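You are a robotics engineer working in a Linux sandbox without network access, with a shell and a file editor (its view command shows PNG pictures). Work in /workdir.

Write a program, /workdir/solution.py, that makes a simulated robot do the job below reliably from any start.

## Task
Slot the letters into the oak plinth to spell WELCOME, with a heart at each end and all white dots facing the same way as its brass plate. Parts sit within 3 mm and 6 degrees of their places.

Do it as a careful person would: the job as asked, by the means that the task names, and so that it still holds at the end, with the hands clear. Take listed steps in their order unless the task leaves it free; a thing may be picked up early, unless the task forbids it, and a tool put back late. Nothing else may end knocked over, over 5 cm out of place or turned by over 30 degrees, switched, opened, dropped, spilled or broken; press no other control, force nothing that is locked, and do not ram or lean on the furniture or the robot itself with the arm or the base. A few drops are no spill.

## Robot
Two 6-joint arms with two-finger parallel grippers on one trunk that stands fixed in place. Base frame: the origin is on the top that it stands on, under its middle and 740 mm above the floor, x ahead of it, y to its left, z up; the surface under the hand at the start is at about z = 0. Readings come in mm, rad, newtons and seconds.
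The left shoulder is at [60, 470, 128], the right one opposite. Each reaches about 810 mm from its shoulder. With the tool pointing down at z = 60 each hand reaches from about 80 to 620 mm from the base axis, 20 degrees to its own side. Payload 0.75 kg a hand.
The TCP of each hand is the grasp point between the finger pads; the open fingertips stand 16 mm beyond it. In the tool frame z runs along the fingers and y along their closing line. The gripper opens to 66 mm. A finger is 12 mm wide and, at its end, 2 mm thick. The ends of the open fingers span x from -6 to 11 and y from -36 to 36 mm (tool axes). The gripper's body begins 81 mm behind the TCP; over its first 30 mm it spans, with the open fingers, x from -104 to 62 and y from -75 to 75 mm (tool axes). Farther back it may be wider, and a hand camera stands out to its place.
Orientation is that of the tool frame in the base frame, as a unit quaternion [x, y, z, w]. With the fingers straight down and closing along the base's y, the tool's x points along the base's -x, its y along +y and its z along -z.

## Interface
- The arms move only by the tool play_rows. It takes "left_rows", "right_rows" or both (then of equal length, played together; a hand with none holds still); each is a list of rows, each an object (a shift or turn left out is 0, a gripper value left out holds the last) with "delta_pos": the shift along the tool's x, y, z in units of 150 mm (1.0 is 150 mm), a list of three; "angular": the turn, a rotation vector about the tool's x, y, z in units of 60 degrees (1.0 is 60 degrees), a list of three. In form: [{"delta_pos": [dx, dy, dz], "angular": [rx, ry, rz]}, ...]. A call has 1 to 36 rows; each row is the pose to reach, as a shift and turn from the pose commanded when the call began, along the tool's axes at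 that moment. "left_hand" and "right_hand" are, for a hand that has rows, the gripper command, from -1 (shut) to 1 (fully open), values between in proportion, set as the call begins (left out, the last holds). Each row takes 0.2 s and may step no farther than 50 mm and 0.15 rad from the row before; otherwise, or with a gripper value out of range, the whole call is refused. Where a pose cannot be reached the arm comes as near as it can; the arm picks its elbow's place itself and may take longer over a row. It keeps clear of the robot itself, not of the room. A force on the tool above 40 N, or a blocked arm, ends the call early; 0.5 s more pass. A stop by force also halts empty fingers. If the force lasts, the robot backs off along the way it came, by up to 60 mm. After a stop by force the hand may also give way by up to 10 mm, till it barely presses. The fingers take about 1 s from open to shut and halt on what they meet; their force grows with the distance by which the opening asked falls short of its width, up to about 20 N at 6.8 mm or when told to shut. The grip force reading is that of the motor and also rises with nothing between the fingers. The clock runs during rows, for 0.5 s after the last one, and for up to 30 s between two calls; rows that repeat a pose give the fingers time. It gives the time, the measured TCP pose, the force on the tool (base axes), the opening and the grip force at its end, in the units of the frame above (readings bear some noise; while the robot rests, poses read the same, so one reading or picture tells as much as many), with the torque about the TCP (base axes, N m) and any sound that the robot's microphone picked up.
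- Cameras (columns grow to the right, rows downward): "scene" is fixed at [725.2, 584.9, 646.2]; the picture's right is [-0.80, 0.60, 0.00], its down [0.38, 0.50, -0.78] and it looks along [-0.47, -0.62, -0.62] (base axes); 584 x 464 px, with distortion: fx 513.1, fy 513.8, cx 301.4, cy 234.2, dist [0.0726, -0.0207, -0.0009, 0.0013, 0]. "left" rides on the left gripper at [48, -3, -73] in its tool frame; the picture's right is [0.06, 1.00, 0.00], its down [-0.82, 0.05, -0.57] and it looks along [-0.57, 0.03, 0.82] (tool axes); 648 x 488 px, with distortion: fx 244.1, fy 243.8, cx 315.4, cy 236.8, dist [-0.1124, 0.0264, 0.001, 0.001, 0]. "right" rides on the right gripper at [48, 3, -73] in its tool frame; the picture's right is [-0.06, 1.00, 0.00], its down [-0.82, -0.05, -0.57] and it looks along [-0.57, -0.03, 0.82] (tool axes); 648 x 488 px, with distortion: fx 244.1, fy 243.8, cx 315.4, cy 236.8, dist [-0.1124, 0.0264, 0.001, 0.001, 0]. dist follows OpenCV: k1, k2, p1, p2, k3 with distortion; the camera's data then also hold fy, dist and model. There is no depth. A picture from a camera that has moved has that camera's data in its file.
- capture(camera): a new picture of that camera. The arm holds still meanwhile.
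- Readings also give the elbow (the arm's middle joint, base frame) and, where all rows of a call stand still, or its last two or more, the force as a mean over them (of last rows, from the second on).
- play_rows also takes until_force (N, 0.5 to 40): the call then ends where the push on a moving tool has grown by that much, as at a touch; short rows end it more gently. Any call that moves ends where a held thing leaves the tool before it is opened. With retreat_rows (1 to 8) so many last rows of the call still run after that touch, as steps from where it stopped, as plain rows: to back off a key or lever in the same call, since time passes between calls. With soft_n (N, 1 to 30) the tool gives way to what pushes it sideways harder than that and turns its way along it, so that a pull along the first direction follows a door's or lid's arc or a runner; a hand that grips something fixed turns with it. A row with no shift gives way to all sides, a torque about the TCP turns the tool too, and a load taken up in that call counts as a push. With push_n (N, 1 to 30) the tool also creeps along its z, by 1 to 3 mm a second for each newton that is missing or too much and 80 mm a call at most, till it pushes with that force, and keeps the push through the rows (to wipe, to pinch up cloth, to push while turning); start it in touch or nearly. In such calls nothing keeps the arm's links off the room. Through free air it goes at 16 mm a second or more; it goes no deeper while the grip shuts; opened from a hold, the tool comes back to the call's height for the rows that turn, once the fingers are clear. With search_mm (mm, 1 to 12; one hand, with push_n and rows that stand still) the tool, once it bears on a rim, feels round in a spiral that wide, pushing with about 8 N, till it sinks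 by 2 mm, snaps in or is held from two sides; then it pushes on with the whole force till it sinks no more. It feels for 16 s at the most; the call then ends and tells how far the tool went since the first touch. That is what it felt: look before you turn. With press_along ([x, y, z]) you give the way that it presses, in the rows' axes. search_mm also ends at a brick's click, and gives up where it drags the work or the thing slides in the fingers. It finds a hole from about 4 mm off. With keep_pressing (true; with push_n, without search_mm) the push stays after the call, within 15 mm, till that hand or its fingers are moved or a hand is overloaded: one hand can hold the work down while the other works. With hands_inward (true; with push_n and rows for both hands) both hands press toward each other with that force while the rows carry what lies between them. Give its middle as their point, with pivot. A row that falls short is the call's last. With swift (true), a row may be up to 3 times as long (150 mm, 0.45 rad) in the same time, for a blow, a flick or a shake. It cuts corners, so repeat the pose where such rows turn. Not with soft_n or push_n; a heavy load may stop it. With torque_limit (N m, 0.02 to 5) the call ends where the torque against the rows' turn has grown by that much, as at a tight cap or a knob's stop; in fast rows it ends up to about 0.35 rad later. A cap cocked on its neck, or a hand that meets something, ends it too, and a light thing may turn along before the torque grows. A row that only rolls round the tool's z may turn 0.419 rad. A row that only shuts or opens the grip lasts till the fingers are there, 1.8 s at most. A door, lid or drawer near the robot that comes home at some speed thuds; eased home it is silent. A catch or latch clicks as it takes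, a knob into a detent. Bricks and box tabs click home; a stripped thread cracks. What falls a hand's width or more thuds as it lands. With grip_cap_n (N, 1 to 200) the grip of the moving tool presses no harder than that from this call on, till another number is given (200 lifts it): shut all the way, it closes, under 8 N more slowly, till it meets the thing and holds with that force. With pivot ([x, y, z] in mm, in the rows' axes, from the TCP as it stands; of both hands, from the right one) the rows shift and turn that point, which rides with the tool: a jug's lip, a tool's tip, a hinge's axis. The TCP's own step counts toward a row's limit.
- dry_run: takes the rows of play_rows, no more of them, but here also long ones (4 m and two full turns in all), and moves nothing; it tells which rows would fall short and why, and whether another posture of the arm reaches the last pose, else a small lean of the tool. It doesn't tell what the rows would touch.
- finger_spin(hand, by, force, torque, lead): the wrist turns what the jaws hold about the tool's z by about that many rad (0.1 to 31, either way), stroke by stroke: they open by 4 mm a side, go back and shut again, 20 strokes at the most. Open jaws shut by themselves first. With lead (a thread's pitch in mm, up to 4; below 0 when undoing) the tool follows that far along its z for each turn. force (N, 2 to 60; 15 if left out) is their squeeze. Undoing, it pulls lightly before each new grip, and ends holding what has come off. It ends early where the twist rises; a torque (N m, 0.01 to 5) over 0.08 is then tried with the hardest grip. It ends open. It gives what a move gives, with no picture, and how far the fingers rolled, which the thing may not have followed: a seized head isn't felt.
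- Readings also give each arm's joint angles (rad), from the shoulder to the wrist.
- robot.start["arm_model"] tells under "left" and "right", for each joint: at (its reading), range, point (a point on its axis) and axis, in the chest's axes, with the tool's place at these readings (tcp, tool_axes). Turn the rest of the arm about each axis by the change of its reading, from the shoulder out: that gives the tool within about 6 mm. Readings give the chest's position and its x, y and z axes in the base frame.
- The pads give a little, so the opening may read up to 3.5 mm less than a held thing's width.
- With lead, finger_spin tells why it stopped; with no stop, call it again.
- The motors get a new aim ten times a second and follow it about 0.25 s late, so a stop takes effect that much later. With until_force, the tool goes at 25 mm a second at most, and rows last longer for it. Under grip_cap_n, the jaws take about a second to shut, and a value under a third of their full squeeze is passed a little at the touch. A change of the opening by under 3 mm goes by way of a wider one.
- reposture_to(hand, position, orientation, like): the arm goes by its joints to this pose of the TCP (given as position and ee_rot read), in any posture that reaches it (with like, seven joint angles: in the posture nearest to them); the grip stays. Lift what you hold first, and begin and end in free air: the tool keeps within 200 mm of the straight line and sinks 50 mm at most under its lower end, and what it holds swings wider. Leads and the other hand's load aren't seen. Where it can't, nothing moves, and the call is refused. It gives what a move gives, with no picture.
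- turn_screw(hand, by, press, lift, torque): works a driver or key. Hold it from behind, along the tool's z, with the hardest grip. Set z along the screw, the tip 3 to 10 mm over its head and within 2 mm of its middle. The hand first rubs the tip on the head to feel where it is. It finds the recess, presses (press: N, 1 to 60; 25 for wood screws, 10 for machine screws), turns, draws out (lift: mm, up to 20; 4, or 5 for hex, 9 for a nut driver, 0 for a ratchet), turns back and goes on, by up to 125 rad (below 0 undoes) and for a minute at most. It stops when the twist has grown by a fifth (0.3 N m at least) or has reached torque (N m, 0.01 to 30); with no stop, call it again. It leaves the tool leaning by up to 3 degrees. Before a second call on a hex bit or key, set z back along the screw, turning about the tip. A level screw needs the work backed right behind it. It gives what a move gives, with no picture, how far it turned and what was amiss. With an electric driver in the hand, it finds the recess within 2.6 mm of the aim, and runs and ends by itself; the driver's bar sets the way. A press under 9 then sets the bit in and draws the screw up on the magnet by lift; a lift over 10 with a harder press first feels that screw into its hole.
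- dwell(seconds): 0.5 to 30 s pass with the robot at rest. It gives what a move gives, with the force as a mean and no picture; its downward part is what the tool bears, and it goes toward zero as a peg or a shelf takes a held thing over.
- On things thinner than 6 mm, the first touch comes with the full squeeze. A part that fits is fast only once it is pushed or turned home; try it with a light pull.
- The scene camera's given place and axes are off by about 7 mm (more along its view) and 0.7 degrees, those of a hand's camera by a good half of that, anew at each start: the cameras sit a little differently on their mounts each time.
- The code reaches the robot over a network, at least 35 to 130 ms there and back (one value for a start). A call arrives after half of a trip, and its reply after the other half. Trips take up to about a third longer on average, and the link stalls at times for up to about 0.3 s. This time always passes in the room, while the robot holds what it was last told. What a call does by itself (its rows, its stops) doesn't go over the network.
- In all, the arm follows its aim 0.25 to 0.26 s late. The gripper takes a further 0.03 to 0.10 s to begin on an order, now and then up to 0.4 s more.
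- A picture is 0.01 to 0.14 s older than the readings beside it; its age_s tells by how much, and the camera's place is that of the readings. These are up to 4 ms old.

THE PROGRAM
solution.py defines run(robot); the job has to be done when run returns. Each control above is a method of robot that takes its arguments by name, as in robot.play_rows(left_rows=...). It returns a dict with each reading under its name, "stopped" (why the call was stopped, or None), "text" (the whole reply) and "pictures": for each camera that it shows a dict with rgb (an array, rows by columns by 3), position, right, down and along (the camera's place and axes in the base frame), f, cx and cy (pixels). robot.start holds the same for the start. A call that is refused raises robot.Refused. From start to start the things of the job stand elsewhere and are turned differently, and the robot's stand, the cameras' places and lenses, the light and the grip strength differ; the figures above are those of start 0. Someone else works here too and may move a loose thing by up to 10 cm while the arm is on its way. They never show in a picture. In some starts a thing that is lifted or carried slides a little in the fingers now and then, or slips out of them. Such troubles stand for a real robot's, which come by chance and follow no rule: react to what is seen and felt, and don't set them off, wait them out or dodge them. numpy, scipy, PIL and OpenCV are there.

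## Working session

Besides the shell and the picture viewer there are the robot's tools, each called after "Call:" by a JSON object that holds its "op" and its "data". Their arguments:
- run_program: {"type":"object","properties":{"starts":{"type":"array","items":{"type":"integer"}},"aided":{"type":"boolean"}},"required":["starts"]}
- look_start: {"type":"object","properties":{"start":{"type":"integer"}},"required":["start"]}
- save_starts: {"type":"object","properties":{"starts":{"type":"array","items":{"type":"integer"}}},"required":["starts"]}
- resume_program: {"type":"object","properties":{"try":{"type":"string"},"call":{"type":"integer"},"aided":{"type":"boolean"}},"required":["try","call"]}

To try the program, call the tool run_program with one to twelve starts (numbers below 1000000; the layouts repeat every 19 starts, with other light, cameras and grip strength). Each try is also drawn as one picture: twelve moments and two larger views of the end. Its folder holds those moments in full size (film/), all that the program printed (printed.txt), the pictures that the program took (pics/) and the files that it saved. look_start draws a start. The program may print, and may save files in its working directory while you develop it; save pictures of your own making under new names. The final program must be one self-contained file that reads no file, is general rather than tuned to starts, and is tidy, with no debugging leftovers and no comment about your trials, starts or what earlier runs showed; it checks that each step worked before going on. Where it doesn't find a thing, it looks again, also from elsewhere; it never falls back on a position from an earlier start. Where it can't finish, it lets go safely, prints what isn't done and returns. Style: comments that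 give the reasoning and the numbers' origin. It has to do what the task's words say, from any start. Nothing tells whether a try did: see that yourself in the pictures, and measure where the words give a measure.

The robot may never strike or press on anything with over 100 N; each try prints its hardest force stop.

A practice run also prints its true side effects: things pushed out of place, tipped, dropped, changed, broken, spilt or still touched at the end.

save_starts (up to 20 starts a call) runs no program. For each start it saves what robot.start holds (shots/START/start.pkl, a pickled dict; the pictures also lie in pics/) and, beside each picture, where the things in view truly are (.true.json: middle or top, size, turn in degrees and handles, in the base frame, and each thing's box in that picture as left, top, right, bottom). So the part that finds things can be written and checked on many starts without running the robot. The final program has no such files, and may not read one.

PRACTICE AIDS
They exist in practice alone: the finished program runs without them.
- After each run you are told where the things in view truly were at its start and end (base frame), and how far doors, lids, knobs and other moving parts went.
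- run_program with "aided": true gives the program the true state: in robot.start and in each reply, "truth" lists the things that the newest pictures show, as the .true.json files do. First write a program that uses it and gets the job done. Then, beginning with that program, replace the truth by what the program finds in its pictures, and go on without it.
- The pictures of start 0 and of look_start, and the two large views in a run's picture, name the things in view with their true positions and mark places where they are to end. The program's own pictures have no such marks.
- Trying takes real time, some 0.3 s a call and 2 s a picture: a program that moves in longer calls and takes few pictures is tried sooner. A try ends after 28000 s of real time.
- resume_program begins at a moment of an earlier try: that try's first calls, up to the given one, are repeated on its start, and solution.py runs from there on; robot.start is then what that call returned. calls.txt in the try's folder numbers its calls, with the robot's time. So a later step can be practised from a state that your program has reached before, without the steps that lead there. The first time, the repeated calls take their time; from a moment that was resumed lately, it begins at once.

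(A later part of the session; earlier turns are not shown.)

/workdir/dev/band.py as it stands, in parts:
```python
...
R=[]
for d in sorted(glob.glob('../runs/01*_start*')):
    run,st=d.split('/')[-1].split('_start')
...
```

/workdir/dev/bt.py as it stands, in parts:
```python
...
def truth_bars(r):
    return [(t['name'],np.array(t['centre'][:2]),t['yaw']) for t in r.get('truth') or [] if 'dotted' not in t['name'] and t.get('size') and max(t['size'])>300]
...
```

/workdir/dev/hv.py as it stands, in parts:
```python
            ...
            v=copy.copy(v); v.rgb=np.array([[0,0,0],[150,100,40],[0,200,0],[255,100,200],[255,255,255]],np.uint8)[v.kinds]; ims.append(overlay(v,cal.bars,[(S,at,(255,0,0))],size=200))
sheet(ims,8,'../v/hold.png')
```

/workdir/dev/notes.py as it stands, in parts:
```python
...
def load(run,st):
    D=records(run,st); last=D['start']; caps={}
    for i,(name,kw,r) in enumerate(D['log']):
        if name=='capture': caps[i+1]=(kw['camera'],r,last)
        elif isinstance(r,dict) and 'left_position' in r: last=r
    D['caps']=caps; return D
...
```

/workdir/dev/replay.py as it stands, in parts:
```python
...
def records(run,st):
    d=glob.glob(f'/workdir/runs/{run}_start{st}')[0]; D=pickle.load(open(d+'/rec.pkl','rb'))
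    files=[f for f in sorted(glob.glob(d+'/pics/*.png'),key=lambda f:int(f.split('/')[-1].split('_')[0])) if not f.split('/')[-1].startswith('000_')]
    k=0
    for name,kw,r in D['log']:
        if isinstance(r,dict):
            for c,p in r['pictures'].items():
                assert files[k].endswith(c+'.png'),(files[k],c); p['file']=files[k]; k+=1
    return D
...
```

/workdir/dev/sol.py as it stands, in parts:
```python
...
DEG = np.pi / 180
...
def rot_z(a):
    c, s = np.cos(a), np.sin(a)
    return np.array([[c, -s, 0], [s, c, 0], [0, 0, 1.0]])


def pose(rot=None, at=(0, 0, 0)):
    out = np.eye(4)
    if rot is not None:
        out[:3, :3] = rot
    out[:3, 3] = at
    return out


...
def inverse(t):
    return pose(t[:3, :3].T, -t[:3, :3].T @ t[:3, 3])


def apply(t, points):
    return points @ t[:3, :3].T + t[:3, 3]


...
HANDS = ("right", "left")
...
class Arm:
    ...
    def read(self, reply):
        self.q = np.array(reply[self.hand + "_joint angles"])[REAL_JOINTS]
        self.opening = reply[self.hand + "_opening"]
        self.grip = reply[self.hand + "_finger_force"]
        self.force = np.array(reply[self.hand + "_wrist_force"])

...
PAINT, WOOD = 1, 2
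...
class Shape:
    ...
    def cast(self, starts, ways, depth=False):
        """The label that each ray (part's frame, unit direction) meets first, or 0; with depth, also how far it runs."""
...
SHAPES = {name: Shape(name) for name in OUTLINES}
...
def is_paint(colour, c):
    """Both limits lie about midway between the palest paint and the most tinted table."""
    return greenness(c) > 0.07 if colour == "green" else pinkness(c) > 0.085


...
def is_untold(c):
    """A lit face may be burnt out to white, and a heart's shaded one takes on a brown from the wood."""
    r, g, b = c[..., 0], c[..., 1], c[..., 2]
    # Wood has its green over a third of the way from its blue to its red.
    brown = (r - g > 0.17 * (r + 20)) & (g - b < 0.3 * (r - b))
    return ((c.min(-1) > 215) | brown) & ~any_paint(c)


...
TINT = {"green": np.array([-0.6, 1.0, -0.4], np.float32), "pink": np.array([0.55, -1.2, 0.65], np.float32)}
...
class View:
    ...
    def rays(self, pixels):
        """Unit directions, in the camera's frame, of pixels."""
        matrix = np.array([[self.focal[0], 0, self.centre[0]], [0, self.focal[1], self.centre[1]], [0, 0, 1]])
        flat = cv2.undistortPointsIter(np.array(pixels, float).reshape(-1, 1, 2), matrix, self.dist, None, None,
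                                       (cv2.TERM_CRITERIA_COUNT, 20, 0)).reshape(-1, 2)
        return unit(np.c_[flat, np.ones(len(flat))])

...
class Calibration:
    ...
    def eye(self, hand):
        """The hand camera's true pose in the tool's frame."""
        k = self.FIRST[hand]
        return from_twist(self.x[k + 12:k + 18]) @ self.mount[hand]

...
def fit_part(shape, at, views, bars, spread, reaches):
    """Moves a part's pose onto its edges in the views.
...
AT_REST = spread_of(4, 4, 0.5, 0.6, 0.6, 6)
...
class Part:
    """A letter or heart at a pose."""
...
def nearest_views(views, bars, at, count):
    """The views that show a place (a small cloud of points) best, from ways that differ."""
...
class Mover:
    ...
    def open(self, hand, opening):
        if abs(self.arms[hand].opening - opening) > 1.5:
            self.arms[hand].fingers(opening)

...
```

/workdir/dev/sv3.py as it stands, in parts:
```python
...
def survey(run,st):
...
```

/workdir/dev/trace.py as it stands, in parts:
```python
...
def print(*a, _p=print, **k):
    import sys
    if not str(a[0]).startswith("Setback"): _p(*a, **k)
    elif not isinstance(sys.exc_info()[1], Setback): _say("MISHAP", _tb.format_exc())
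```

View /workdir/v/hold.png

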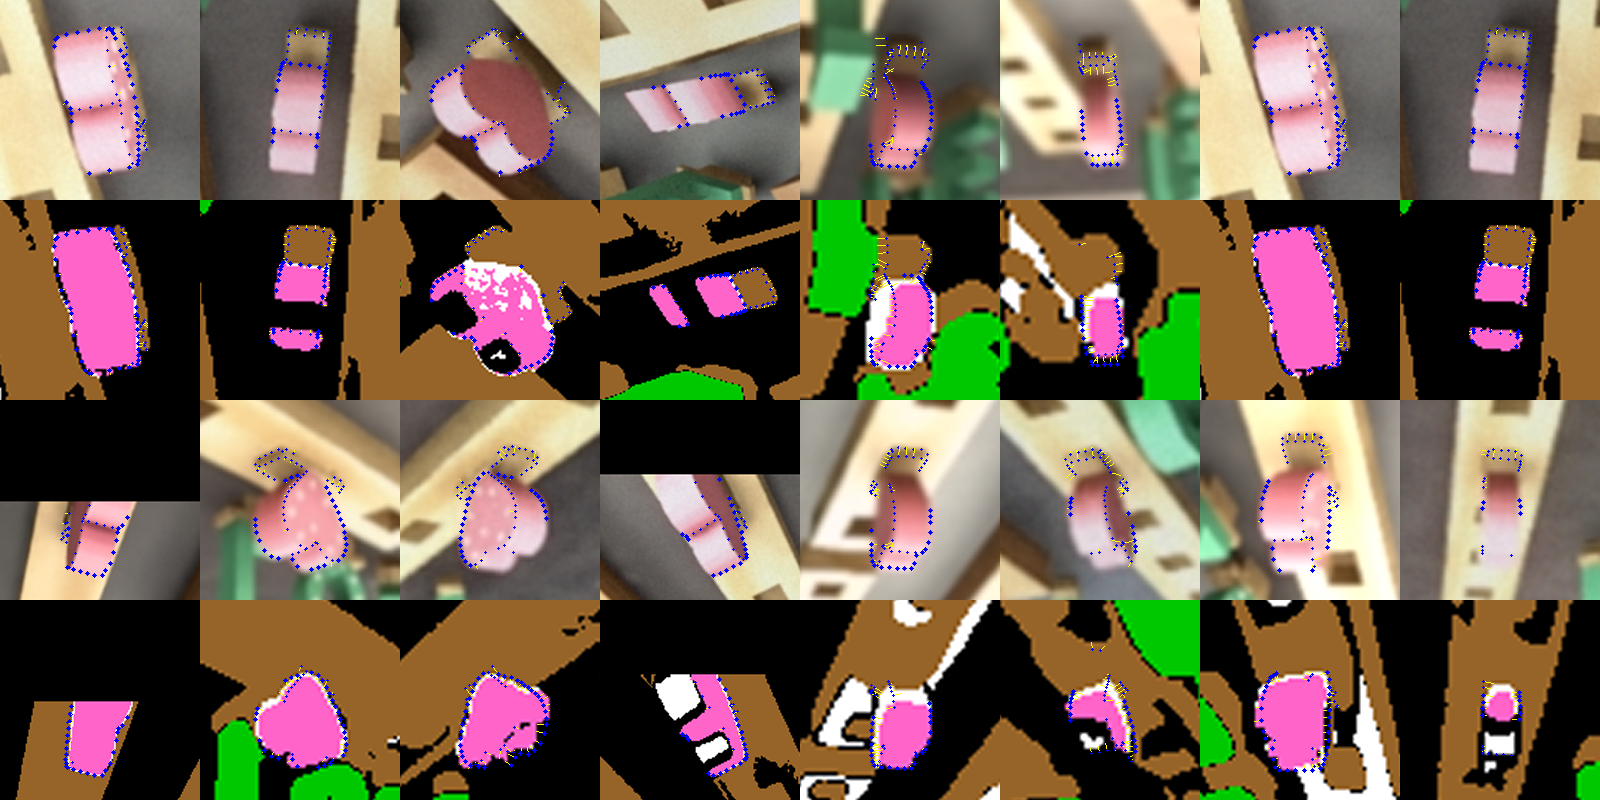

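```bash
cd /workdir; ls shots | sort -n | tr '\n' ' '; ls shots/0 shots/0/pics; head -c 900 shots/0/pics/*left.true.json; cat dev/cal1.py | head -50; df -h . | tail -1
```

```text
0 1 2 3 4 5 6 7 8 9 10 11 12 13 14 15 16 17 18 shots/0:
pics
start.pkl

shots/0/pics:
000_left.json
000_left.png
000_left.true.json
000_right.json
000_right.png
000_right.true.json
000_scene.json
000_scene.png
000_scene.true.json
{"time_s": 0.0, "things": [{"name": "oak plinth", "centre": [509.0, -91.0, 15.0], "size": [530.0, 72.0, 30.0], "yaw": 80.0, "tilt": 0, "foot_top_z": [0.0, 30.0], "box": [-19, 197, 303, 279]}, {"name": "dotted heart", "centre": [209.0, -197.0, 31.0], "size": [49.0, 18.0, 63.0], "yaw": 31.0, "tilt": 0, "foot_top_z": [0.0, 63.0]}, {"name": "dotted double-you letter", "centre": [225.0, 197.0, 40.0], "size": [52.0, 18.0, 79.0], "yaw": -56.0, "tilt": 0, "foot_top_z": [0.0, 79.0], "box": [292, -18, 359, 48]}, {"name": "dotted ee letter", "centre": [231.0, -345.0, 40.0], "size": [48.0, 18.0, 79.0], "yaw": 146.0, "tilt": 0, "foot_top_z": [0.0, 79.0]}, {"name": "dotted ell letter", "centre": [306.0, 171.0, 40.0], "size": [48.0, 18.0, 79.0], "yaw": -160.0, "tilt": 0, "foot_top_z": [0.0, 79.0], "box": [280, 83, 311, 140]}, {"name": "dotted cee letter", "centre": [299.0, -166.0, 40.0], "size": [48.0,import sys,pickle,json,time; sys.path.insert(0,'/workdir/dev')
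from sol import *
np.set_printoptions(linewidth=200,suppress=True,precision=2)
def truth(st):
    T={}
    for c in ['scene','left','right']:
        for t in json.load(open(f'/workdir/shots/{st%19}/pics/000_{c}.true.json'))['things']: T[(t['name'],tuple(t['centre']))]=t
    return list(T.values())
NAME={'dotted heart':'heart','dotted double-you letter':'W','dotted ee letter':'E','dotted ell letter':'L','dotted cee letter':'C','dotted oh letter':'O','dotted em letter':'M','dotted tee letter':'T'}
/dev/vda        252G  5.8G   76G   8% /
```

Call:
{"op": "save_starts", "data": {"starts": [200,201,202,203,204,205,206,207,208,209,210,211,212,213,214,215,216,217,218,219]}}

```text
shots/200: start.pkl, pics/000_scene.true.json, pics/000_right.true.json, pics/000_left.true.json
shots/201: start.pkl, pics/000_scene.true.json, pics/000_right.true.json, pics/000_left.true.json
shots/202: start.pkl, pics/000_scene.true.json, pics/000_right.true.json, pics/000_left.true.json
shots/203: start.pkl, pics/000_scene.true.json, pics/000_right.true.json, pics/000_left.true.json
shots/204: start.pkl, pics/000_scene.true.json, pics/000_right.true.json, pics/000_left.true.json
shots/205: start.pkl, pics/000_scene.true.json, pics/000_right.true.json, pics/000_left.true.json
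shots/206: start.pkl, pics/000_scene.true.json, pics/000_right.true.json, pics/000_left.true.json
shots/207: start.pkl, pics/000_scene.true.json, pics/000_right.true.json, pics/000_left.true.json
shots/208: start.pkl, pics/000_scene.true.json, pics/000_right.true.json, pics/000_left.true.json
shots/209: start.pkl, pics/000_scene.true.json, pics/000_right.true.json, pics/000_left.true.json
shots/210: start.pkl, pics/000_scene.true.json, pics/000_right.true.json, pics/000_left.true.json
shots/211: start.pkl, pics/000_scene.true.json, pics/000_right.true.json, pics/000_left.true.json
shots/212: start.pkl, pics/000_scene.true.json, pics/000_right.true.json, pics/000_left.true.json
shots/213: start.pkl, pics/000_scene.true.json, pics/000_right.true.json, pics/000_left.true.json
shots/214: start.pkl, pics/000_scene.true.json, pics/000_right.true.json, pics/000_left.true.json
shots/215: start.pkl, pics/000_scene.true.json, pics/000_right.true.json, pics/000_left.true.json
shots/216: start.pkl, pics/000_scene.true.json, pics/000_right.true.json, pics/000_left.true.json
shots/217: start.pkl, pics/000_scene.true.json, pics/000_right.true.json, pics/000_left.true.json
shots/218: start.pkl, pics/000_scene.true.json, pics/000_right.true.json, pics/000_left.true.json
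shots/219: start.pkl, pics/000_scene.true.json, pics/000_right.true.json, pics/000_left.true.json
```

```bash
cd /workdir/dev; ls ../runs/*/rec.pkl | sed 's/..\/runs\///; s/_start/:/; s/\/rec.pkl//' | tr '\n' ' '; mkdir -p px; cat > px.py <<'E'
# px.py RUN:START... : labelled pixels of the survey's hand views -> px/START.pkl
from sv3 import *
rng=np.random.default_rng(0)
def labelled(V,cal,T):
    P=[]
    for t in T:
        S=SHAPES[NAME[t['name']]]
        if t['tilt']>5: P.append((S,pose(None,t['centre']-S.middle),False)); continue
        P.append((S,pose(rot_z(t['yaw']*DEG),t['centre']-S.middle),True))
    # offset between the truth and the calibration's frame, from the bars
    return P
for a in sys.argv[1:]:
    run,st=a.split(':'); D,w,V,T=survey(run,int(st)); cal=w.cal; calls=sorted(D['caps'])
    B={tuple(np.round(at/30)):at for c in calls[:21] for n,at,yaw in truth_bars(D['caps'][c][1])}.values()
    m=np.r_[np.mean([min((b.pose[:2,3]-at for at in B),key=np.linalg.norm) for b in cal.bars],0),0]
    parts=[]
    for t in T:
        S=SHAPES[NAME[t['name']]]; at=pose(rot_z(t['yaw']*DEG),t['centre']+m-S.middle)
        vs=nearest_views(V[1:],cal.bars,apply(at,S.middle)+25*np.r_[np.eye(3),-np.eye(3)],8)
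        at,rim=fit_part(S,at,vs[:5],cal.bars,AT_REST,(6,4,3)); p=Part(S,at); p.ok=rim>.55 and t['tilt']<5; parts.append(p)
    out=[]
    for v in V[1:]:
        H,W=v.rgb.shape[:2]; px=np.stack(np.meshgrid(np.arange(W),np.arange(H)),-1).reshape(-1,2).astype(float)
        key=(v.camera,); rays=v.rays(px)@v.pose[:3,:3].T; eye=v.pose[:3,3]
        lab=np.zeros(len(px),np.uint8); depth=np.full(len(px),1e4)
        d=-eye[2]/np.minimum(rays[:,2],-1e-6); hit=eye+rays*d[:,None]
        on=(hit[:,0]>130)&(hit[:,0]<620)&(np.abs(hit[:,1])<560); lab[on]=1; depth[on]=d[on]   # table
        for b in cal.bars:
            box,half=b.box(); tb=inverse(box); s=apply(tb,eye); r=rays@tb[:3,:3].T+1e-9; lo,hi=(-half-s)/r,(half-s)/r
            e,l=np.minimum(lo,hi).max(1),np.maximum(lo,hi).min(1); h=(l>e)&(e>0)&(e<depth); lab[h]=2; depth[h]=e[h]
        for p in parts:
            tp=inverse(p.pose); L,e=p.shape.cast(apply(tp,eye),rays@tp[:3,:3].T,depth=True); h=(L>0)&(e<depth)
            lab[h]=np.where(L[h]==WOOD,3,4 if p.shape.colour=='green' else 5)*p.ok; depth[h]=e[h]
        lab=lab.reshape(H,W); lab[v.fingers>0]=0; lab[depth.reshape(H,W)>450]=0
        sm=cv2.GaussianBlur(v.rgb.astype(np.float32),(0,0),.7); rec=dict(cam=v.camera,med=np.median(v.rgb[::4,::4].reshape(-1,3),0),small=v.rgb[::8,::8].copy())
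        for k in range(1,6):
            i=np.flatnonzero(cv2.erode((lab==k).astype(np.uint8),np.ones((9,9) if k==1 else (5,5),np.uint8)))
            i=i[rng.random(len(i))<(.01,.03,.5,.15,.6)[k-1]]; rec[k]=np.c_[sm.reshape(-1,3)[i],px[i]].astype(np.float32)
        out.append(rec)
    pickle.dump(out,open(f'px/{st}.pkl','wb')); print(a,[sum(len(r[k]) for r in out) for k in range(1,6)],sum(p.ok for p in parts),flush=True)
E
export OMP_NUM_THREADS=1 OPENBLAS_NUM_THREADS=1; time python px.py 022:96
```

```text
008:3 008:5 009:1 010:19 010:21 010:22 010:23 010:24 010:25 010:26 010:29 010:30 010:33 011:0 011:13 013:0 013:13 014:0 014:3 014:4 014:5 014:6 014:7 016:10 016:11 016:14 016:2 016:5 016:6 018:11 018:46 018:53 018:54 018:55 018:56 020:20 020:28 020:31 020:32 020:49 020:65 021:38 021:39 021:41 021:42 021:50 021:51 022:110 022:111 022:112 022:113 022:96 022:97 022:96 [11939, 9489, 2992, 7248, 6113] 10
real	0m27.438s
user	0m26.370s
sys	0m0.776s
```

```bash
cd /workdir/dev; export OMP_NUM_THREADS=1 OPENBLAS_NUM_THREADS=1; L="010:19 010:21 010:22 010:23 010:24 010:25 010:26 010:29 010:30 010:33 013:0 013:13 014:3 014:4 014:5 014:6 014:7 016:10 016:11 016:14 016:2 018:46 018:53 018:54 018:55 018:56 020:20 020:28 020:31 020:32 020:49 020:65 021:38 021:39 021:41 021:42 021:50 021:51 022:110 022:111 022:112 022:113 022:97 009:1"; echo $L | tr ' ' '\n' | xargs -P2 -n1 sh -c 'python px.py $0 2>&1 | tail -1' > /tmp/px.txt; cat /tmp/px.txt | cut -c1-80
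```

```text
010:21 [4786, 5189, 2662, 3621, 5542] 10
010:19 [11504, 10169, 5883, 8161, 11563] 10
010:23 [2370, 4159, 2017, 1383, 5433] 9
010:22 [10867, 11614, 2616, 4703, 4265] 7
010:24 [11894, 8777, 3807, 8085, 5242] 7
010:25 [11011, 9424, 5290, 8761, 10562] 9
010:26 [11291, 9214, 4992, 9009, 8625] 9
010:29 [11617, 9566, 4981, 9537, 3282] 8
010:33 [4890, 5732, 1576, 2737, 3428] 8
010:30 [10594, 10292, 4625, 7534, 7482] 8
013:0 [11860, 9447, 3209, 6816, 3741] 10
013:13 [11326, 9878, 3111, 9605, 3557] 10
014:3 [11663, 10175, 2188, 5526, 3788] 7
014:4 [11656, 9456, 3602, 5577, 7428] 9
014:5 [12038, 8482, 2672, 5947, 8924] 7
014:6 [11930, 9568, 3372, 8048, 5507] 9
014:7 [11725, 9154, 3423, 6622, 8741] 9
016:10 [11909, 9252, 2644, 8754, 2418] 8
016:11 [11946, 10058, 1957, 4500, 2810] 8
016:14 [11691, 9716, 1689, 4697, 1690] 8
016:2 [11556, 8682, 3239, 7436, 3663] 10
018:46 [12204, 9445, 2865, 6459, 4154] 10
018:53 [11546, 8906, 3130, 7376, 10509] 10
018:54 [12128, 9107, 2802, 7474, 4227] 10
018:55 [11930, 9073, 2670, 5581, 7852] 10
018:56 [12249, 8140, 3216, 7953, 10693] 10
020:20 [12216, 9534, 3103, 7526, 5941] 10
020:28 [12131, 7812, 3329, 7395, 8876] 10
020:31 [11450, 10601, 2674, 6606, 3022] 10
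020:32 [11325, 9893, 3179, 9804, 3224] 10
020:49 [11907, 9930, 1796, 4505, 2728] 8
020:65 [11886, 8935, 2610, 6608, 3811] 10
021:38 [11805, 9809, 3167, 6808, 3913] 10
021:39 [11529, 9229, 2770, 6954, 5510] 10
021:41 [11630, 10096, 2107, 5265, 3691] 7
021:42 [11770, 9981, 3693, 5703, 6821] 9
021:50 [11437, 11000, 2827, 6602, 3086] 10
021:51 [11061, 9841, 2970, 9586, 3291] 10
022:110 [11435, 8926, 3177, 7622, 9766] 10
022:111 [11731, 8428, 2786, 7008, 3968] 10
022:112 [12083, 9596, 2983, 5948, 7316] 10
022:113 [11947, 7671, 3047, 7472, 10918] 10
sol.Setback: the plinth and the two holders were not all found
022:97 [11833, 9028, 3542, 7696, 3936] 10
```

```bash
cd /workdir/dev; cat > px2.py <<'E'
from cal1 import *
import glob
def data():
    for f in sorted(glob.glob('px/*.pkl'),key=lambda f:int(f[3:-4])):
        R=pickle.load(open(f,'rb'))
        for cam in HANDS:
            rs=[r for r in R if r['cam']==cam]
            if rs: yield int(f[3:-4]),cam,rs
if __name__=='__main__':
  for st,cam,rs in data():
    C={k:np.concatenate([r[k] for r in rs])[:,:3] for k in range(1,6)}
    if min(len(C[k]) for k in (1,2,4))<100: continue
    t=np.median(C[1],0); meds=np.array([r['med']/r['med'][1] for r in rs])
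    pk=is_paint('pink',C[5]); un=is_untold(C[5])
    print(st,cam[0],'table',t.astype(int),(t/t[1])[[0,2]],'max',np.percentile(C[1][:,1],99).astype(int),'sd',meds.std(0)[[0,2]],'pink %.2f miss %.2f'%(pk.mean(),(~pk&~un).mean()) if len(pk) else '','green %.2f'%is_paint('green',C[4]).mean(),'FP t %.3f w %.3f f %.3f'%tuple(is_paint('pink',C[k]).mean() for k in (1,2,3)))
E
python px2.py 2>/dev/null | cut -c1-130
```

```text
0 r table [111 111 111] [1. 1.] max 149 sd [0.02 0.02] pink 0.95 miss 0.04 green 0.99 FP t 0.000 w 0.000 f 0.000
0 l table [116 122 125] [0.95 1.02] max 175 sd [0.01 0.02] pink 0.90 miss 0.03 green 1.00 FP t 0.000 w 0.000 f 0.000
2 r table [91 89 91] [1.03 1.02] max 143 sd [0.02 0.01] pink 0.92 miss 0.08 green 0.99 FP t 0.000 w 0.000 f 0.000
2 l table [96 92 92] [1.04 1.  ] max 142 sd [0.02 0.01] pink 1.00 miss 0.00 green 1.00 FP t 0.000 w 0.000 f 0.000
3 r table [98 94 93] [1.05 0.99] max 186 sd [0.02 0.02] pink 1.00 miss 0.00 green 0.99 FP t 0.000 w 0.000 f 0.000
3 l table [110 106 104] [1.03 0.97] max 201 sd [0.03 0.02] pink 1.00 miss 0.00 green 1.00 FP t 0.000 w 0.000 f 0.000
4 r table [116 113 120] [1.02 1.06] max 165 sd [0.02 0.03] pink 0.79 miss 0.16 green 0.98 FP t 0.000 w 0.000 f 0.000
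4 l table [155 145 149] [1.07 1.03] max 196 sd [0.01 0.02] pink 0.78 miss 0.00 green 0.89 FP t 0.000 w 0.000 f 0.000
5 r table [116 115 118] [1.01 1.02] max 167 sd [0.01 0.02] pink 0.99 miss 0.01 green 1.00 FP t 0.000 w 0.000 f 0.000
5 l table [115 114 119] [1.01 1.05] max 172 sd [0.01 0.01] pink 1.00 miss 0.00 green 1.00 FP t 0.000 w 0.000 f 0.000
6 r table [104  98  96] [1.07 0.99] max 138 sd [0.02 0.01] pink 1.00 miss 0.00 green 1.00 FP t 0.000 w 0.000 f 0.000
6 l table [119 116 117] [1.03 1.01] max 175 sd [0.02 0.01] pink 1.00 miss 0.00 green 1.00 FP t 0.000 w 0.000 f 0.000
7 r table [105 107 111] [0.98 1.03] max 146 sd [0.01 0.02] pink 0.93 miss 0.07 green 1.00 FP t 0.000 w 0.000 f 0.000
7 l table [133 133 134] [1.01 1.01] max 182 sd [0.01 0.01] pink 0.99 miss 0.00 green 1.00 FP t 0.000 w 0.000 f 0.000
10 r table [118 107 105] [1.1  0.99] max 149 sd [0.02 0.02] pink 1.00 miss 0.00 green 0.99 FP t 0.000 w 0.000 f 0.000
10 l table [114 105  98] [1.09 0.93] max 153 sd [0.02 0.01] pink 1.00 miss 0.00 green 1.00 FP t 0.000 w 0.000 f 0.000
11 r table [79 74 73] [1.07 0.99] max 155 sd [0.01 0.01] pink 1.00 miss 0.00 green 1.00 FP t 0.000 w 0.000 f 0.000
11 l table [107 100 100] [1.07 1.  ] max 171 sd [0.02 0.01] pink 1.00 miss 0.00 green 1.00 FP t 0.000 w 0.000 f 0.000
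13 r table [101  99 102] [1.03 1.03] max 144 sd [0.01 0.02] pink 1.00 miss 0.00 green 1.00 FP t 0.000 w 0.000 f 0.000
13 l table [110 108 112] [1.02 1.03] max 166 sd [0.03 0.03] pink 1.00 miss 0.00 green 0.99 FP t 0.000 w 0.000 f 0.000
14 r table [112 104  98] [1.08 0.95] max 172 sd [0.02 0.03] pink 1.00 miss 0.00 green 1.00 FP t 0.003 w 0.000 f 0.000
14 l table [109 102  96] [1.07 0.95] max 159 sd [0.02 0.01] pink 0.95 miss 0.00 green 1.00 FP t 0.000 w 0.000 f 0.000
19 r table [88 87 90] [1.01 1.04] max 136 sd [0.02 0.01] pink 0.99 miss 0.01 green 0.99 FP t 0.000 w 0.000 f 0.000
19 l table [95 91 91] [1.05 1.01] max 138 sd [0.03 0.01] pink 0.99 miss 0.01 green 0.99 FP t 0.000 w 0.000 f 0.000
20 r table [110 106 109] [1.04 1.03] max 155 sd [0.02 0.03] pink 1.00 miss 0.00 green 0.99 FP t 0.001 w 0.000 f 0.000
20 l table [ 95  97 102] [0.99 1.06] max 145 sd [0.02 0.01] pink 1.00 miss 0.00 green 1.00 FP t 0.000 w 0.000 f 0.000
21 r table [102  99  95] [1.03 0.96] max 136 sd [0.02 0.02] pink 1.00 miss 0.00 green 1.00 FP t 0.000 w 0.000 f 0.000
22 r table [110 102  94] [1.07 0.92] max 151 sd [0.01 0.02] pink 0.98 miss 0.00 green 1.00 FP t 0.000 w 0.000 f 0.000
22 l table [114 111 107] [1.02 0.97] max 166 sd [0.02 0.03] pink 0.99 miss 0.00 green 1.00 FP t 0.000 w 0.000 f 0.000
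23 r table [129 118 112] [1.09 0.95] max 178 sd [0.02 0.03] pink 0.96 miss 0.00 green 0.98 FP t 0.000 w 0.000 f 0.000
24 r table [94 87 91] [1.07 1.04] max 142 sd [0.02 0.02] pink 1.00 miss 0.00 green 1.00 FP t 0.002 w 0.000 f 0.000
24 l table [115 110 112] [1.04 1.02] max 243 sd [0.02 0.02] pink 0.91 miss 0.00 green 0.99 FP t 0.000 w 0.000 f 0.000
25 r table [125 115 112] [1.09 0.97] max 167 sd [0.02 0.02] pink 0.98 miss 0.00 green 0.99 FP t 0.000 w 0.000 f 0.000
25 l table [137 130 125] [1.06 0.97] max 225 sd [0.02 0.02] pink 0.83 miss 0.01 green 0.98 FP t 0.000 w 0.000 f 0.000
26 r table [91 89 92] [1.02 1.03] max 130 sd [0.02 0.02] pink 0.99 miss 0.01 green 0.99 FP t 0.000 w 0.000 f 0.000
26 l table [100 100 105] [1.   1.04] max 147 sd [0.02 0.01] pink 1.00 miss 0.00 green 1.00 FP t 0.000 w 0.000 f 0.000
28 r table [94 90 85] [1.05 0.95] max 120 sd [0.01 0.01] pink 0.92 miss 0.01 green 0.99 FP t 0.000 w 0.000 f 0.000
28 l table [109 102  97] [1.07 0.94] max 155 sd [0.02 0.01] pink 0.86 miss 0.00 green 0.99 FP t 0.000 w 0.000 f 0.000
29 r table [94 89 90] [1.06 1.01] max 130 sd [0.02 0.01] pink 1.00 miss 0.00 green 0.99 FP t 0.000 w 0.000 f 0.000
29 l table [76 75 79] [1.01 1.05] max 122 sd [0.01 0.02] pink 1.00 miss 0.00 green 0.99 FP t 0.000 w 0.001 f 0.000
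30 r table [75 74 78] [1.01 1.06] max 163 sd [0.02 0.02] pink 0.99 miss 0.01 green 0.99 FP t 0.000 w 0.000 f 0.000
30 l table [84 83 87] [1.01 1.05] max 197 sd [0.02 0.03] pink 0.98 miss 0.01 green 1.00 FP t 0.000 w 0.000 f 0.000
31 r table [87 84 85] [1.03 1.  ] max 147 sd [0.02 0.02] pink 1.00 miss 0.00 green 0.99 FP t 0.000 w 0.000 f 0.000
31 l table [97 97 99] [1.   1.03] max 168 sd [0.03 0.01] pink 1.00 miss 0.00 green 1.00 FP t 0.000 w 0.000 f 0.000
32 r table [73 69 67] [1.06 0.98] max 101 sd [0.02 0.02] pink 1.00 miss 0.00 green 1.00 FP t 0.000 w 0.000 f 0.000
32 l table [101  96  92] [1.06 0.96] max 138 sd [0.02 0.01] pink 1.00 miss 0.00 green 1.00 FP t 0.000 w 0.000 f 0.000
33 r table [85 83 89] [1.01 1.06] max 151 sd [0.02 0.02] pink 0.95 miss 0.05 green 1.00 FP t 0.008 w 0.000 f 0.000
38 r table [95 94 96] [1.01 1.02] max 133 sd [0.01 0.01] pink 0.98 miss 0.02 green 0.99 FP t 0.000 w 0.000 f 0.000
38 l table [100 100 100] [1. 1.] max 141 sd [0.01 0.02] pink 1.00 miss 0.00 green 1.00 FP t 0.000 w 0.000 f 0.000
39 r table [88 89 90] [0.99 1.01] max 167 sd [0.02 0.02] pink 1.00 miss 0.00 green 1.00 FP t 0.000 w 0.000 f 0.000
39 l table [102  97  95] [1.04 0.98] max 179 sd [0.02 0.03] pink 1.00 miss 0.00 green 1.00 FP t 0.000 w 0.000 f 0.000
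41 r table [113 110 115] [1.02 1.04] max 193 sd [0.01 0.03] pink 1.00 miss 0.00 green 0.99 FP t 0.000 w 0.000 f 0.000
41 l table [107 110 116] [0.97 1.06] max 156 sd [0.01 0.02] pink 1.00 miss 0.00 green 1.00 FP t 0.000 w 0.000 f 0.000
42 r table [87 84 87] [1.04 1.04] max 137 sd [0.02 0.02] pink 1.00 miss 0.00 green 0.99 FP t 0.000 w 0.000 f 0.000
42 l table [90 90 95] [1.   1.06] max 152 sd [0.02 0.02] pink 1.00 miss 0.00 green 0.99 FP t 0.000 w 0.000 f 0.000
46 r table [98 94 94] [1.04 1.01] max 154 sd [0.01 0.02] pink 1.00 miss 0.00 green 0.99 FP t 0.000 w 0.000 f 0.000
46 l table [109  98  93] [1.12 0.95] max 157 sd [0.01 0.03] pink 0.99 miss 0.00 green 0.99 FP t 0.000 w 0.000 f 0.000
49 r table [113 116 121] [0.98 1.04] max 169 sd [0.02 0.02] pink 1.00 miss 0.00 green 1.00 FP t 0.000 w 0.000 f 0.000
49 l table [117 118 120] [0.99 1.02] max 167 sd [0.02 0.01] pink 1.00 miss 0.00 green 1.00 FP t 0.000 w 0.000 f 0.000
50 r table [104  99 105] [1.04 1.05] max 134 sd [0.02 0.02] pink 1.00 miss 0.00 green 0.99 FP t 0.001 w 0.000 f 0.000
50 l table [100  96  97] [1.04 1.01] max 140 sd [0.02 0.02] pink 1.00 miss 0.00 green 0.99 FP t 0.001 w 0.000 f 0.000
51 r table [111 106  99] [1.05 0.94] max 150 sd [0.02 0.03] pink 1.00 miss 0.00 green 1.00 FP t 0.000 w 0.000 f 0.000
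51 l table [135 129 123] [1.04 0.96] max 184 sd [0.04 0.01] pink 1.00 miss 0.00 green 0.98 FP t 0.000 w 0.000 f 0.000
53 r table [ 98  99 101] [0.99 1.03] max 137 sd [0.02 0.02] pink 0.99 miss 0.01 green 1.00 FP t 0.000 w 0.000 f 0.000
53 l table [112 110 111] [1.02 1.01] max 157 sd [0.03 0.01] pink 1.00 miss 0.00 green 1.00 FP t 0.000 w 0.000 f 0.000
54 r table [99 95 99] [1.04 1.04] max 131 sd [0.02 0.02] pink 0.98 miss 0.02 green 0.99 FP t 0.000 w 0.000 f 0.000
54 l table [125 120 126] [1.04 1.05] max 166 sd [0.02 0.01] pink 1.00 miss 0.00 green 0.97 FP t 0.000 w 0.000 f 0.000
55 r table [120 125 137] [0.96 1.1 ] max 160 sd [0.02 0.03] pink 0.92 miss 0.02 green 0.99 FP t 0.000 w 0.000 f 0.000
55 l table [137 132 136] [1.04 1.03] max 175 sd [0.02 0.01] pink 1.00 miss 0.00 green 1.00 FP t 0.000 w 0.000 f 0.000
56 r table [103  96  95] [1.06 0.99] max 129 sd [0.02 0.01] pink 1.00 miss 0.00 green 1.00 FP t 0.000 w 0.000 f 0.000
56 l table [106 104 106] [1.02 1.02] max 146 sd [0.03 0.01] pink 1.00 miss 0.00 green 1.00 FP t 0.000 w 0.000 f 0.000
65 r table [114 110 106] [1.04 0.96] max 156 sd [0.02 0.03] pink 1.00 miss 0.00 green 0.99 FP t 0.000 w 0.000 f 0.000
65 l table [120 114 112] [1.05 0.98] max 176 sd [0.03 0.02] pink 1.00 miss 0.00 green 0.99 FP t 0.000 w 0.000 f 0.000
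96 r table [107 105 103] [1.02 0.98] max 157 sd [0.02 0.01] pink 0.64 miss 0.22 green 1.00 FP t 0.000 w 0.000 f 0.000
96 l table [139 130 124] [1.07 0.95] max 190 sd [0.02 0.02] pink 0.99 miss 0.00 green 1.00 FP t 0.000 w 0.000 f 0.000
97 r table [94 87 87] [1.08 1.  ] max 133 sd [0.02 0.01] pink 1.00 miss 0.00 green 0.99 FP t 0.000 w 0.000 f 0.000
97 l table [94 90 91] [1.04 1.01] max 161 sd [0.02 0.01] pink 1.00 miss 0.00 green 1.00 FP t 0.000 w 0.000 f 0.000
110 r table [107 102 101] [1.04 0.98] max 143 sd [0.02 0.02] pink 1.00 miss 0.00 green 1.00 FP t 0.000 w 0.000 f 0.000
110 l table [146 145 143] [1.01 0.99] max 193 sd [0.03 0.01] pink 0.90 miss 0.00 green 0.99 FP t 0.000 w 0.000 f 0.000
111 r table [106  99 101] [1.08 1.02] max 139 sd [0.03 0.03] pink 0.98 miss 0.02 green 1.00 FP t 0.001 w 0.000 f 0.000
111 l table [131 120 121] [1.09 1.01] max 173 sd [0.03 0.02] pink 1.00 miss 0.00 green 0.99 FP t 0.005 w 0.000 f 0.000
112 r table [106 105 107] [1.01 1.02] max 181 sd [0.02 0.02] pink 0.98 miss 0.01 green 1.00 FP t 0.000 w 0.000 f 0.000
112 l table [122 118 118] [1.04 1.  ] max 208 sd [0.02 0.02] pink 1.00 miss 0.00 green 1.00 FP t 0.000 w 0.000 f 0.000
113 r table [117 115 117] [1.02 1.02] max 154 sd [0.02 0.03] pink 1.00 miss 0.00 green 0.99 FP t 0.000 w 0.000 f 0.000
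113 l table [113 106 104] [1.07 0.98] max 144 sd [0.03 0.01] pink 1.00 miss 0.00 green 1.00 FP t 0.000 w 0.000 f 0.000
```

```bash
cd /workdir/dev; cat > px3.py <<'E'
from px2 import *
C={k:[] for k in range(1,6)}
for st,cam,rs in data():
    if st in (21,22,23,24,33,3,5,10,11,14,29,30,41,49): continue
    for k in C: C[k]+= [r[k][:,:3] for r in rs]
C={k:np.concatenate(v) for k,v in C.items()}; pickle.dump(C,open('px/all.pk','wb'))
ims=[]
for lo,hi in ((30,90),(90,130),(130,165),(165,190),(190,205),(205,220),(220,236),(236,256)):
    im=np.zeros((400,400,3),np.float32)
    for k,col in ((1,(.3,.5,1)),(2,(.2,1,0)),(3,(.6,.8,0)),(5,(1,0,.2))):
        c=C[k]; c=c[(c[:,0]>=lo)&(c[:,0]<hi)]
        H=np.histogram2d(-(c[:,2]-c[:,1]),c[:,0]-c[:,1],bins=100,range=[[-40,60],[-20,80]])[0]
        im+=cv2.resize(np.clip(np.log1p(H)/4,0,1).astype(np.float32),(400,400),interpolation=0)[...,None]*np.array(col,np.float32)
    im=(im.clip(0,1)*255).astype(np.uint8)
    for g in range(0,400,40): im[g,::4]=90; im[::4,g]=90
    im[160,:]=140; im[:,80]=140; cv2.putText(im,f'r {lo}-{hi}',(280,20),0,.5,(255,255,255)); ims.append(im)
cv2.imwrite('../v/hold.png',np.vstack([np.hstack(ims[:4]),np.hstack(ims[4:])])[...,::-1])
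E
python px3.py
```

```text
(no output)
```

View /workdir/v/hold.png

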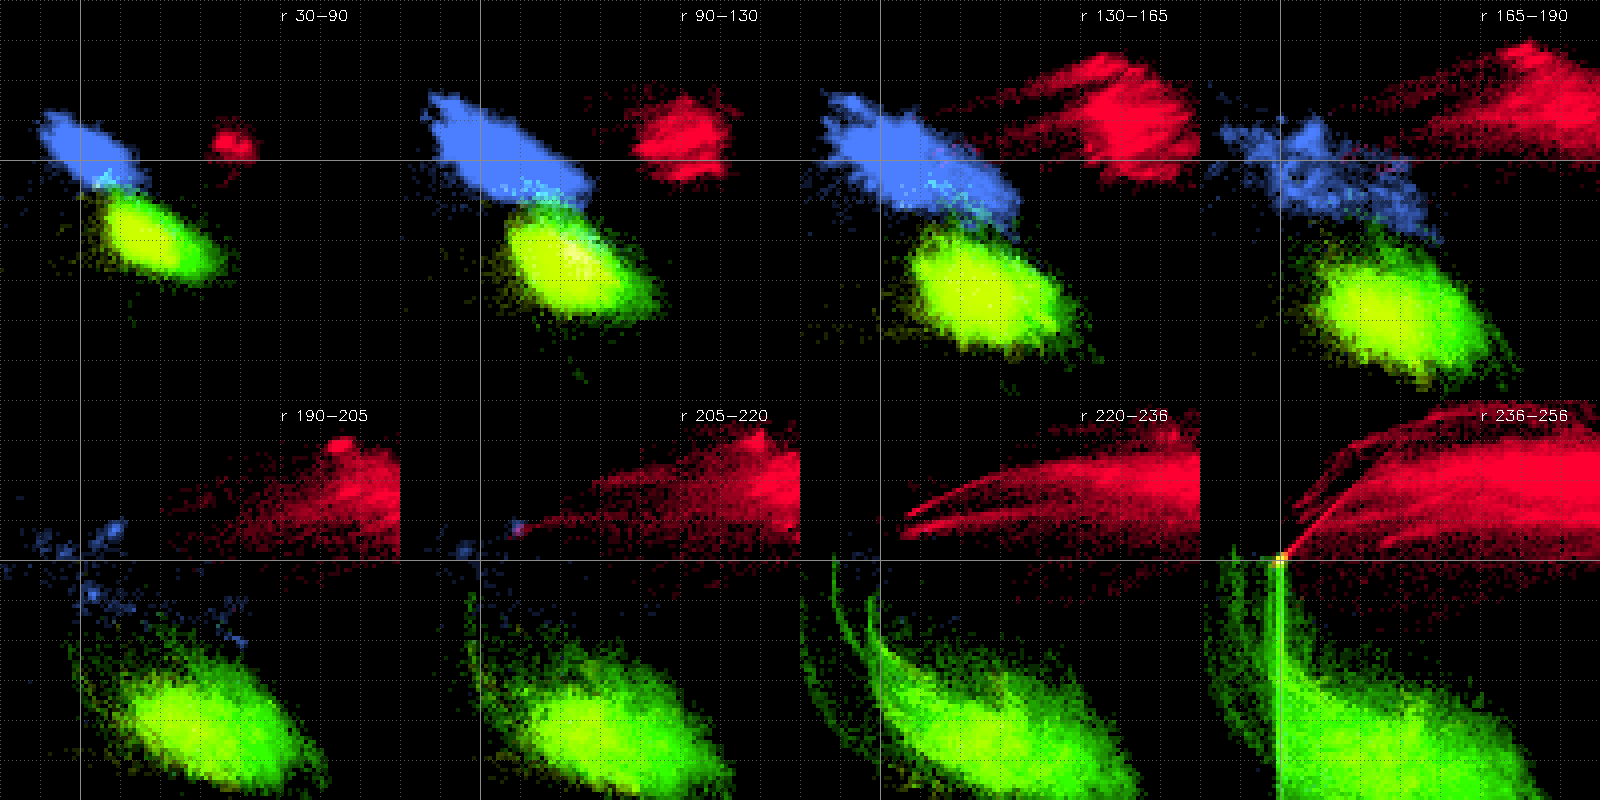

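```bash
cd /workdir/dev; cat > px4.py <<'E'
from px2 import *
def new(c):
    r,g,b=c[...,0],c[...,1],c[...,2]; t=c@TINT['pink']
    return (np.minimum(0.5*(r-g),2*(b-g)+0.15*r)/(r+20)>0.085)|((t>np.interp(r,[170,200],[19,12]))&(r>130))
def newun(c): return is_untold(c)|(c.min(-1)>190)
rows=[]
for st,cam,rs in data():
    if st in (21,22,23,24,33,3,5,10,11,14,29,30,41,49): continue
    C={k:np.concatenate([r[k] for r in rs])[:,:3] for k in range(1,6)}
    if min(len(C[k]) for k in (1,2,4,5))<100: continue
    S=np.array([r['small'] for r in rs]).astype(np.float32)
    o=is_paint('pink',C[5]); n=new(C[5]); x=[o.mean(),n.mean(),(~n&~newun(C[5])).mean(),*[new(C[k]).mean()*100 for k in (1,2,3,4)],is_paint('pink',S).mean()*100,new(S).mean()*100,(newun(C[1])).mean()*100]
    if o.mean()<.96 or max(x[3:7])>.2 or x[8]-x[7]>.3: print(st,cam[0],np.round(x,2))
E
python px4.py 2>/dev/null
cat > px5.py <<'E'
from px4 import *
ims=[]
for st in range(200,220):
    S=pickle.load(open(f'../shots/{st}/start.pkl','rb'))
    for cam in ('left','right','scene'):
        c=cv2.GaussianBlur(S['pictures'][cam]['rgb'].astype(np.float32),(0,0),.7); o=is_paint('pink',c); n=new(c)
        print(st,cam,o.sum(),n.sum(),end=' | ')
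    print()
E
python px5.py 2>/dev/null | tail -20
```

```text
0 r [0.95 1.   0.   0.   0.   0.   0.   0.32 0.38 0.  ]
0 l [0.9  0.95 0.   0.   0.   0.   0.   0.15 0.18 0.2 ]
2 r [0.92 1.   0.   0.   0.   0.   0.   0.32 0.37 0.43]
4 r [0.79 0.98 0.   0.   0.   0.   0.   0.35 0.49 0.02]
4 l [0.78 0.79 0.   0.63 0.   0.   0.   0.28 0.5  3.11]
7 r [0.93 1.   0.   0.   0.   0.   0.   0.42 0.47 0.  ]
20 r [1.   1.   0.   0.44 0.   0.   0.   0.62 0.78 2.83]
25 l [0.83 0.85 0.   0.   0.   0.   0.   0.24 0.26 1.22]
28 r [0.92 0.93 0.   0.   0.   0.   0.   0.44 0.47 0.  ]
28 l [0.86 0.88 0.   0.   0.   0.   0.   0.19 0.21 0.31]
55 r [0.92 0.98 0.   0.   0.   0.   0.   0.45 0.55 0.  ]
96 r [0.64 0.94 0.   0.   0.   0.   0.   0.24 0.39 0.  ]
110 l [0.9  0.91 0.   0.   0.   0.   0.   0.21 0.23 0.48]
111 l [1.   1.   0.   0.53 0.   0.   0.   0.26 0.27 0.08]
200 left 1580 1630 | 200 right 2377 2498 | 200 scene 609 622 | 
201 left 2758 2901 | 201 right 4746 4871 | 201 scene 370 409 | 
202 left 2138 2250 | 202 right 40 57 | 202 scene 1334 1358 | 
203 left 87 135 | 203 right 94 107 | 203 scene 593 628 | 
204 left 755 864 | 204 right 2693 2838 | 204 scene 706 709 | 
205 left 576 641 | 205 right 3391 3529 | 205 scene 764 807 | 
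206 left 950 1038 | 206 right 2180 2277 | 206 scene 989 1036 | 
207 left 1704 1739 | 207 right 1759 1951 | 207 scene 611 618 | 
208 left 1551 2040 | 208 right 1833 1909 | 208 scene 1936 2010 | 
209 left 1132 9214 | 209 right 2424 4806 | 209 scene 670 750 | 
210 left 1262 2481 | 210 right 1812 4000 | 210 scene 674 740 | 
211 left 1530 1702 | 211 right 3229 3377 | 211 scene 538 592 | 
212 left 33 417 | 212 right 0 6907 | 212 scene 640 734 | 
213 left 893 3466 | 213 right 3242 4115 | 213 scene 1233 1348 | 
214 left 1075 1231 | 214 right 4182 4231 | 214 scene 656 720 | 
215 left 3086 11826 | 215 right 2261 6024 | 215 scene 797 1150 | 
216 left 149 204 | 216 right 2226 2299 | 216 scene 870 921 | 
217 left 916 1003 | 217 right 9 9 | 217 scene 734 748 | 
218 left 843 916 | 218 right 5836 5979 | 218 scene 767 804 | 
219 left 276 726 | 219 right 3079 3362 | 219 scene 626 643 | 
```

```bash
cd /workdir/dev; cat > px5.py <<'E'
from cal1 import *
exec(open('px4.py').read().split('rows=[]')[0].split('\n',1)[1])
ims=[]
for st,cam in ((209,'left'),(212,'right'),(215,'left'),(210,'right'),(213,'left'),(215,'right')):
    S=pickle.load(open(f'../shots/{st}/start.pkl','rb')); rgb=S['pictures'][cam]['rgb'].copy()
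    c=cv2.GaussianBlur(rgb.astype(np.float32),(0,0),.7); o=is_paint('pink',c); n=new(c)
    print(st,cam,np.percentile(c[n&~o],[10,50,90],axis=0).round().tolist(),np.median(c.reshape(-1,3),0))
    cs,_=cv2.findContours((n&~o).astype(np.uint8),cv2.RETR_LIST,cv2.CHAIN_APPROX_NONE); cv2.drawContours(rgb,cs,-1,(255,0,0),1); ims.append(cv2.resize(rgb,(520,390)))
cv2.imwrite('../v/hold.png',np.vstack([np.hstack(ims[:3]),np.hstack(ims[3:])])[...,::-1])
E
python px5.py
```

```text
209 left [[205.0, 157.0, 136.0], [214.0, 163.0, 140.0], [220.0, 167.0, 144.0]] [139.87 126.61 114.23]
212 right [[191.0, 153.0, 142.0], [205.0, 161.0, 150.0], [218.0, 167.0, 156.0]] [142.21 129.39 123.74]
215 left [[201.0, 159.0, 142.0], [211.0, 167.0, 150.0], [219.0, 174.0, 156.0]] [130.48 125.36 123.89]
210 right [[200.0, 171.0, 167.0], [216.0, 185.0, 182.0], [228.0, 199.0, 199.0]] [104.35  96.21  92.37]
213 left [[186.0, 174.0, 188.0], [198.0, 186.0, 203.0], [224.0, 220.0, 239.0]] [120.1  114.21 116.08]
215 right [[205.0, 161.0, 142.0], [212.0, 166.0, 145.0], [219.0, 172.0, 151.0]] [118.65 113.64 108.66]
```

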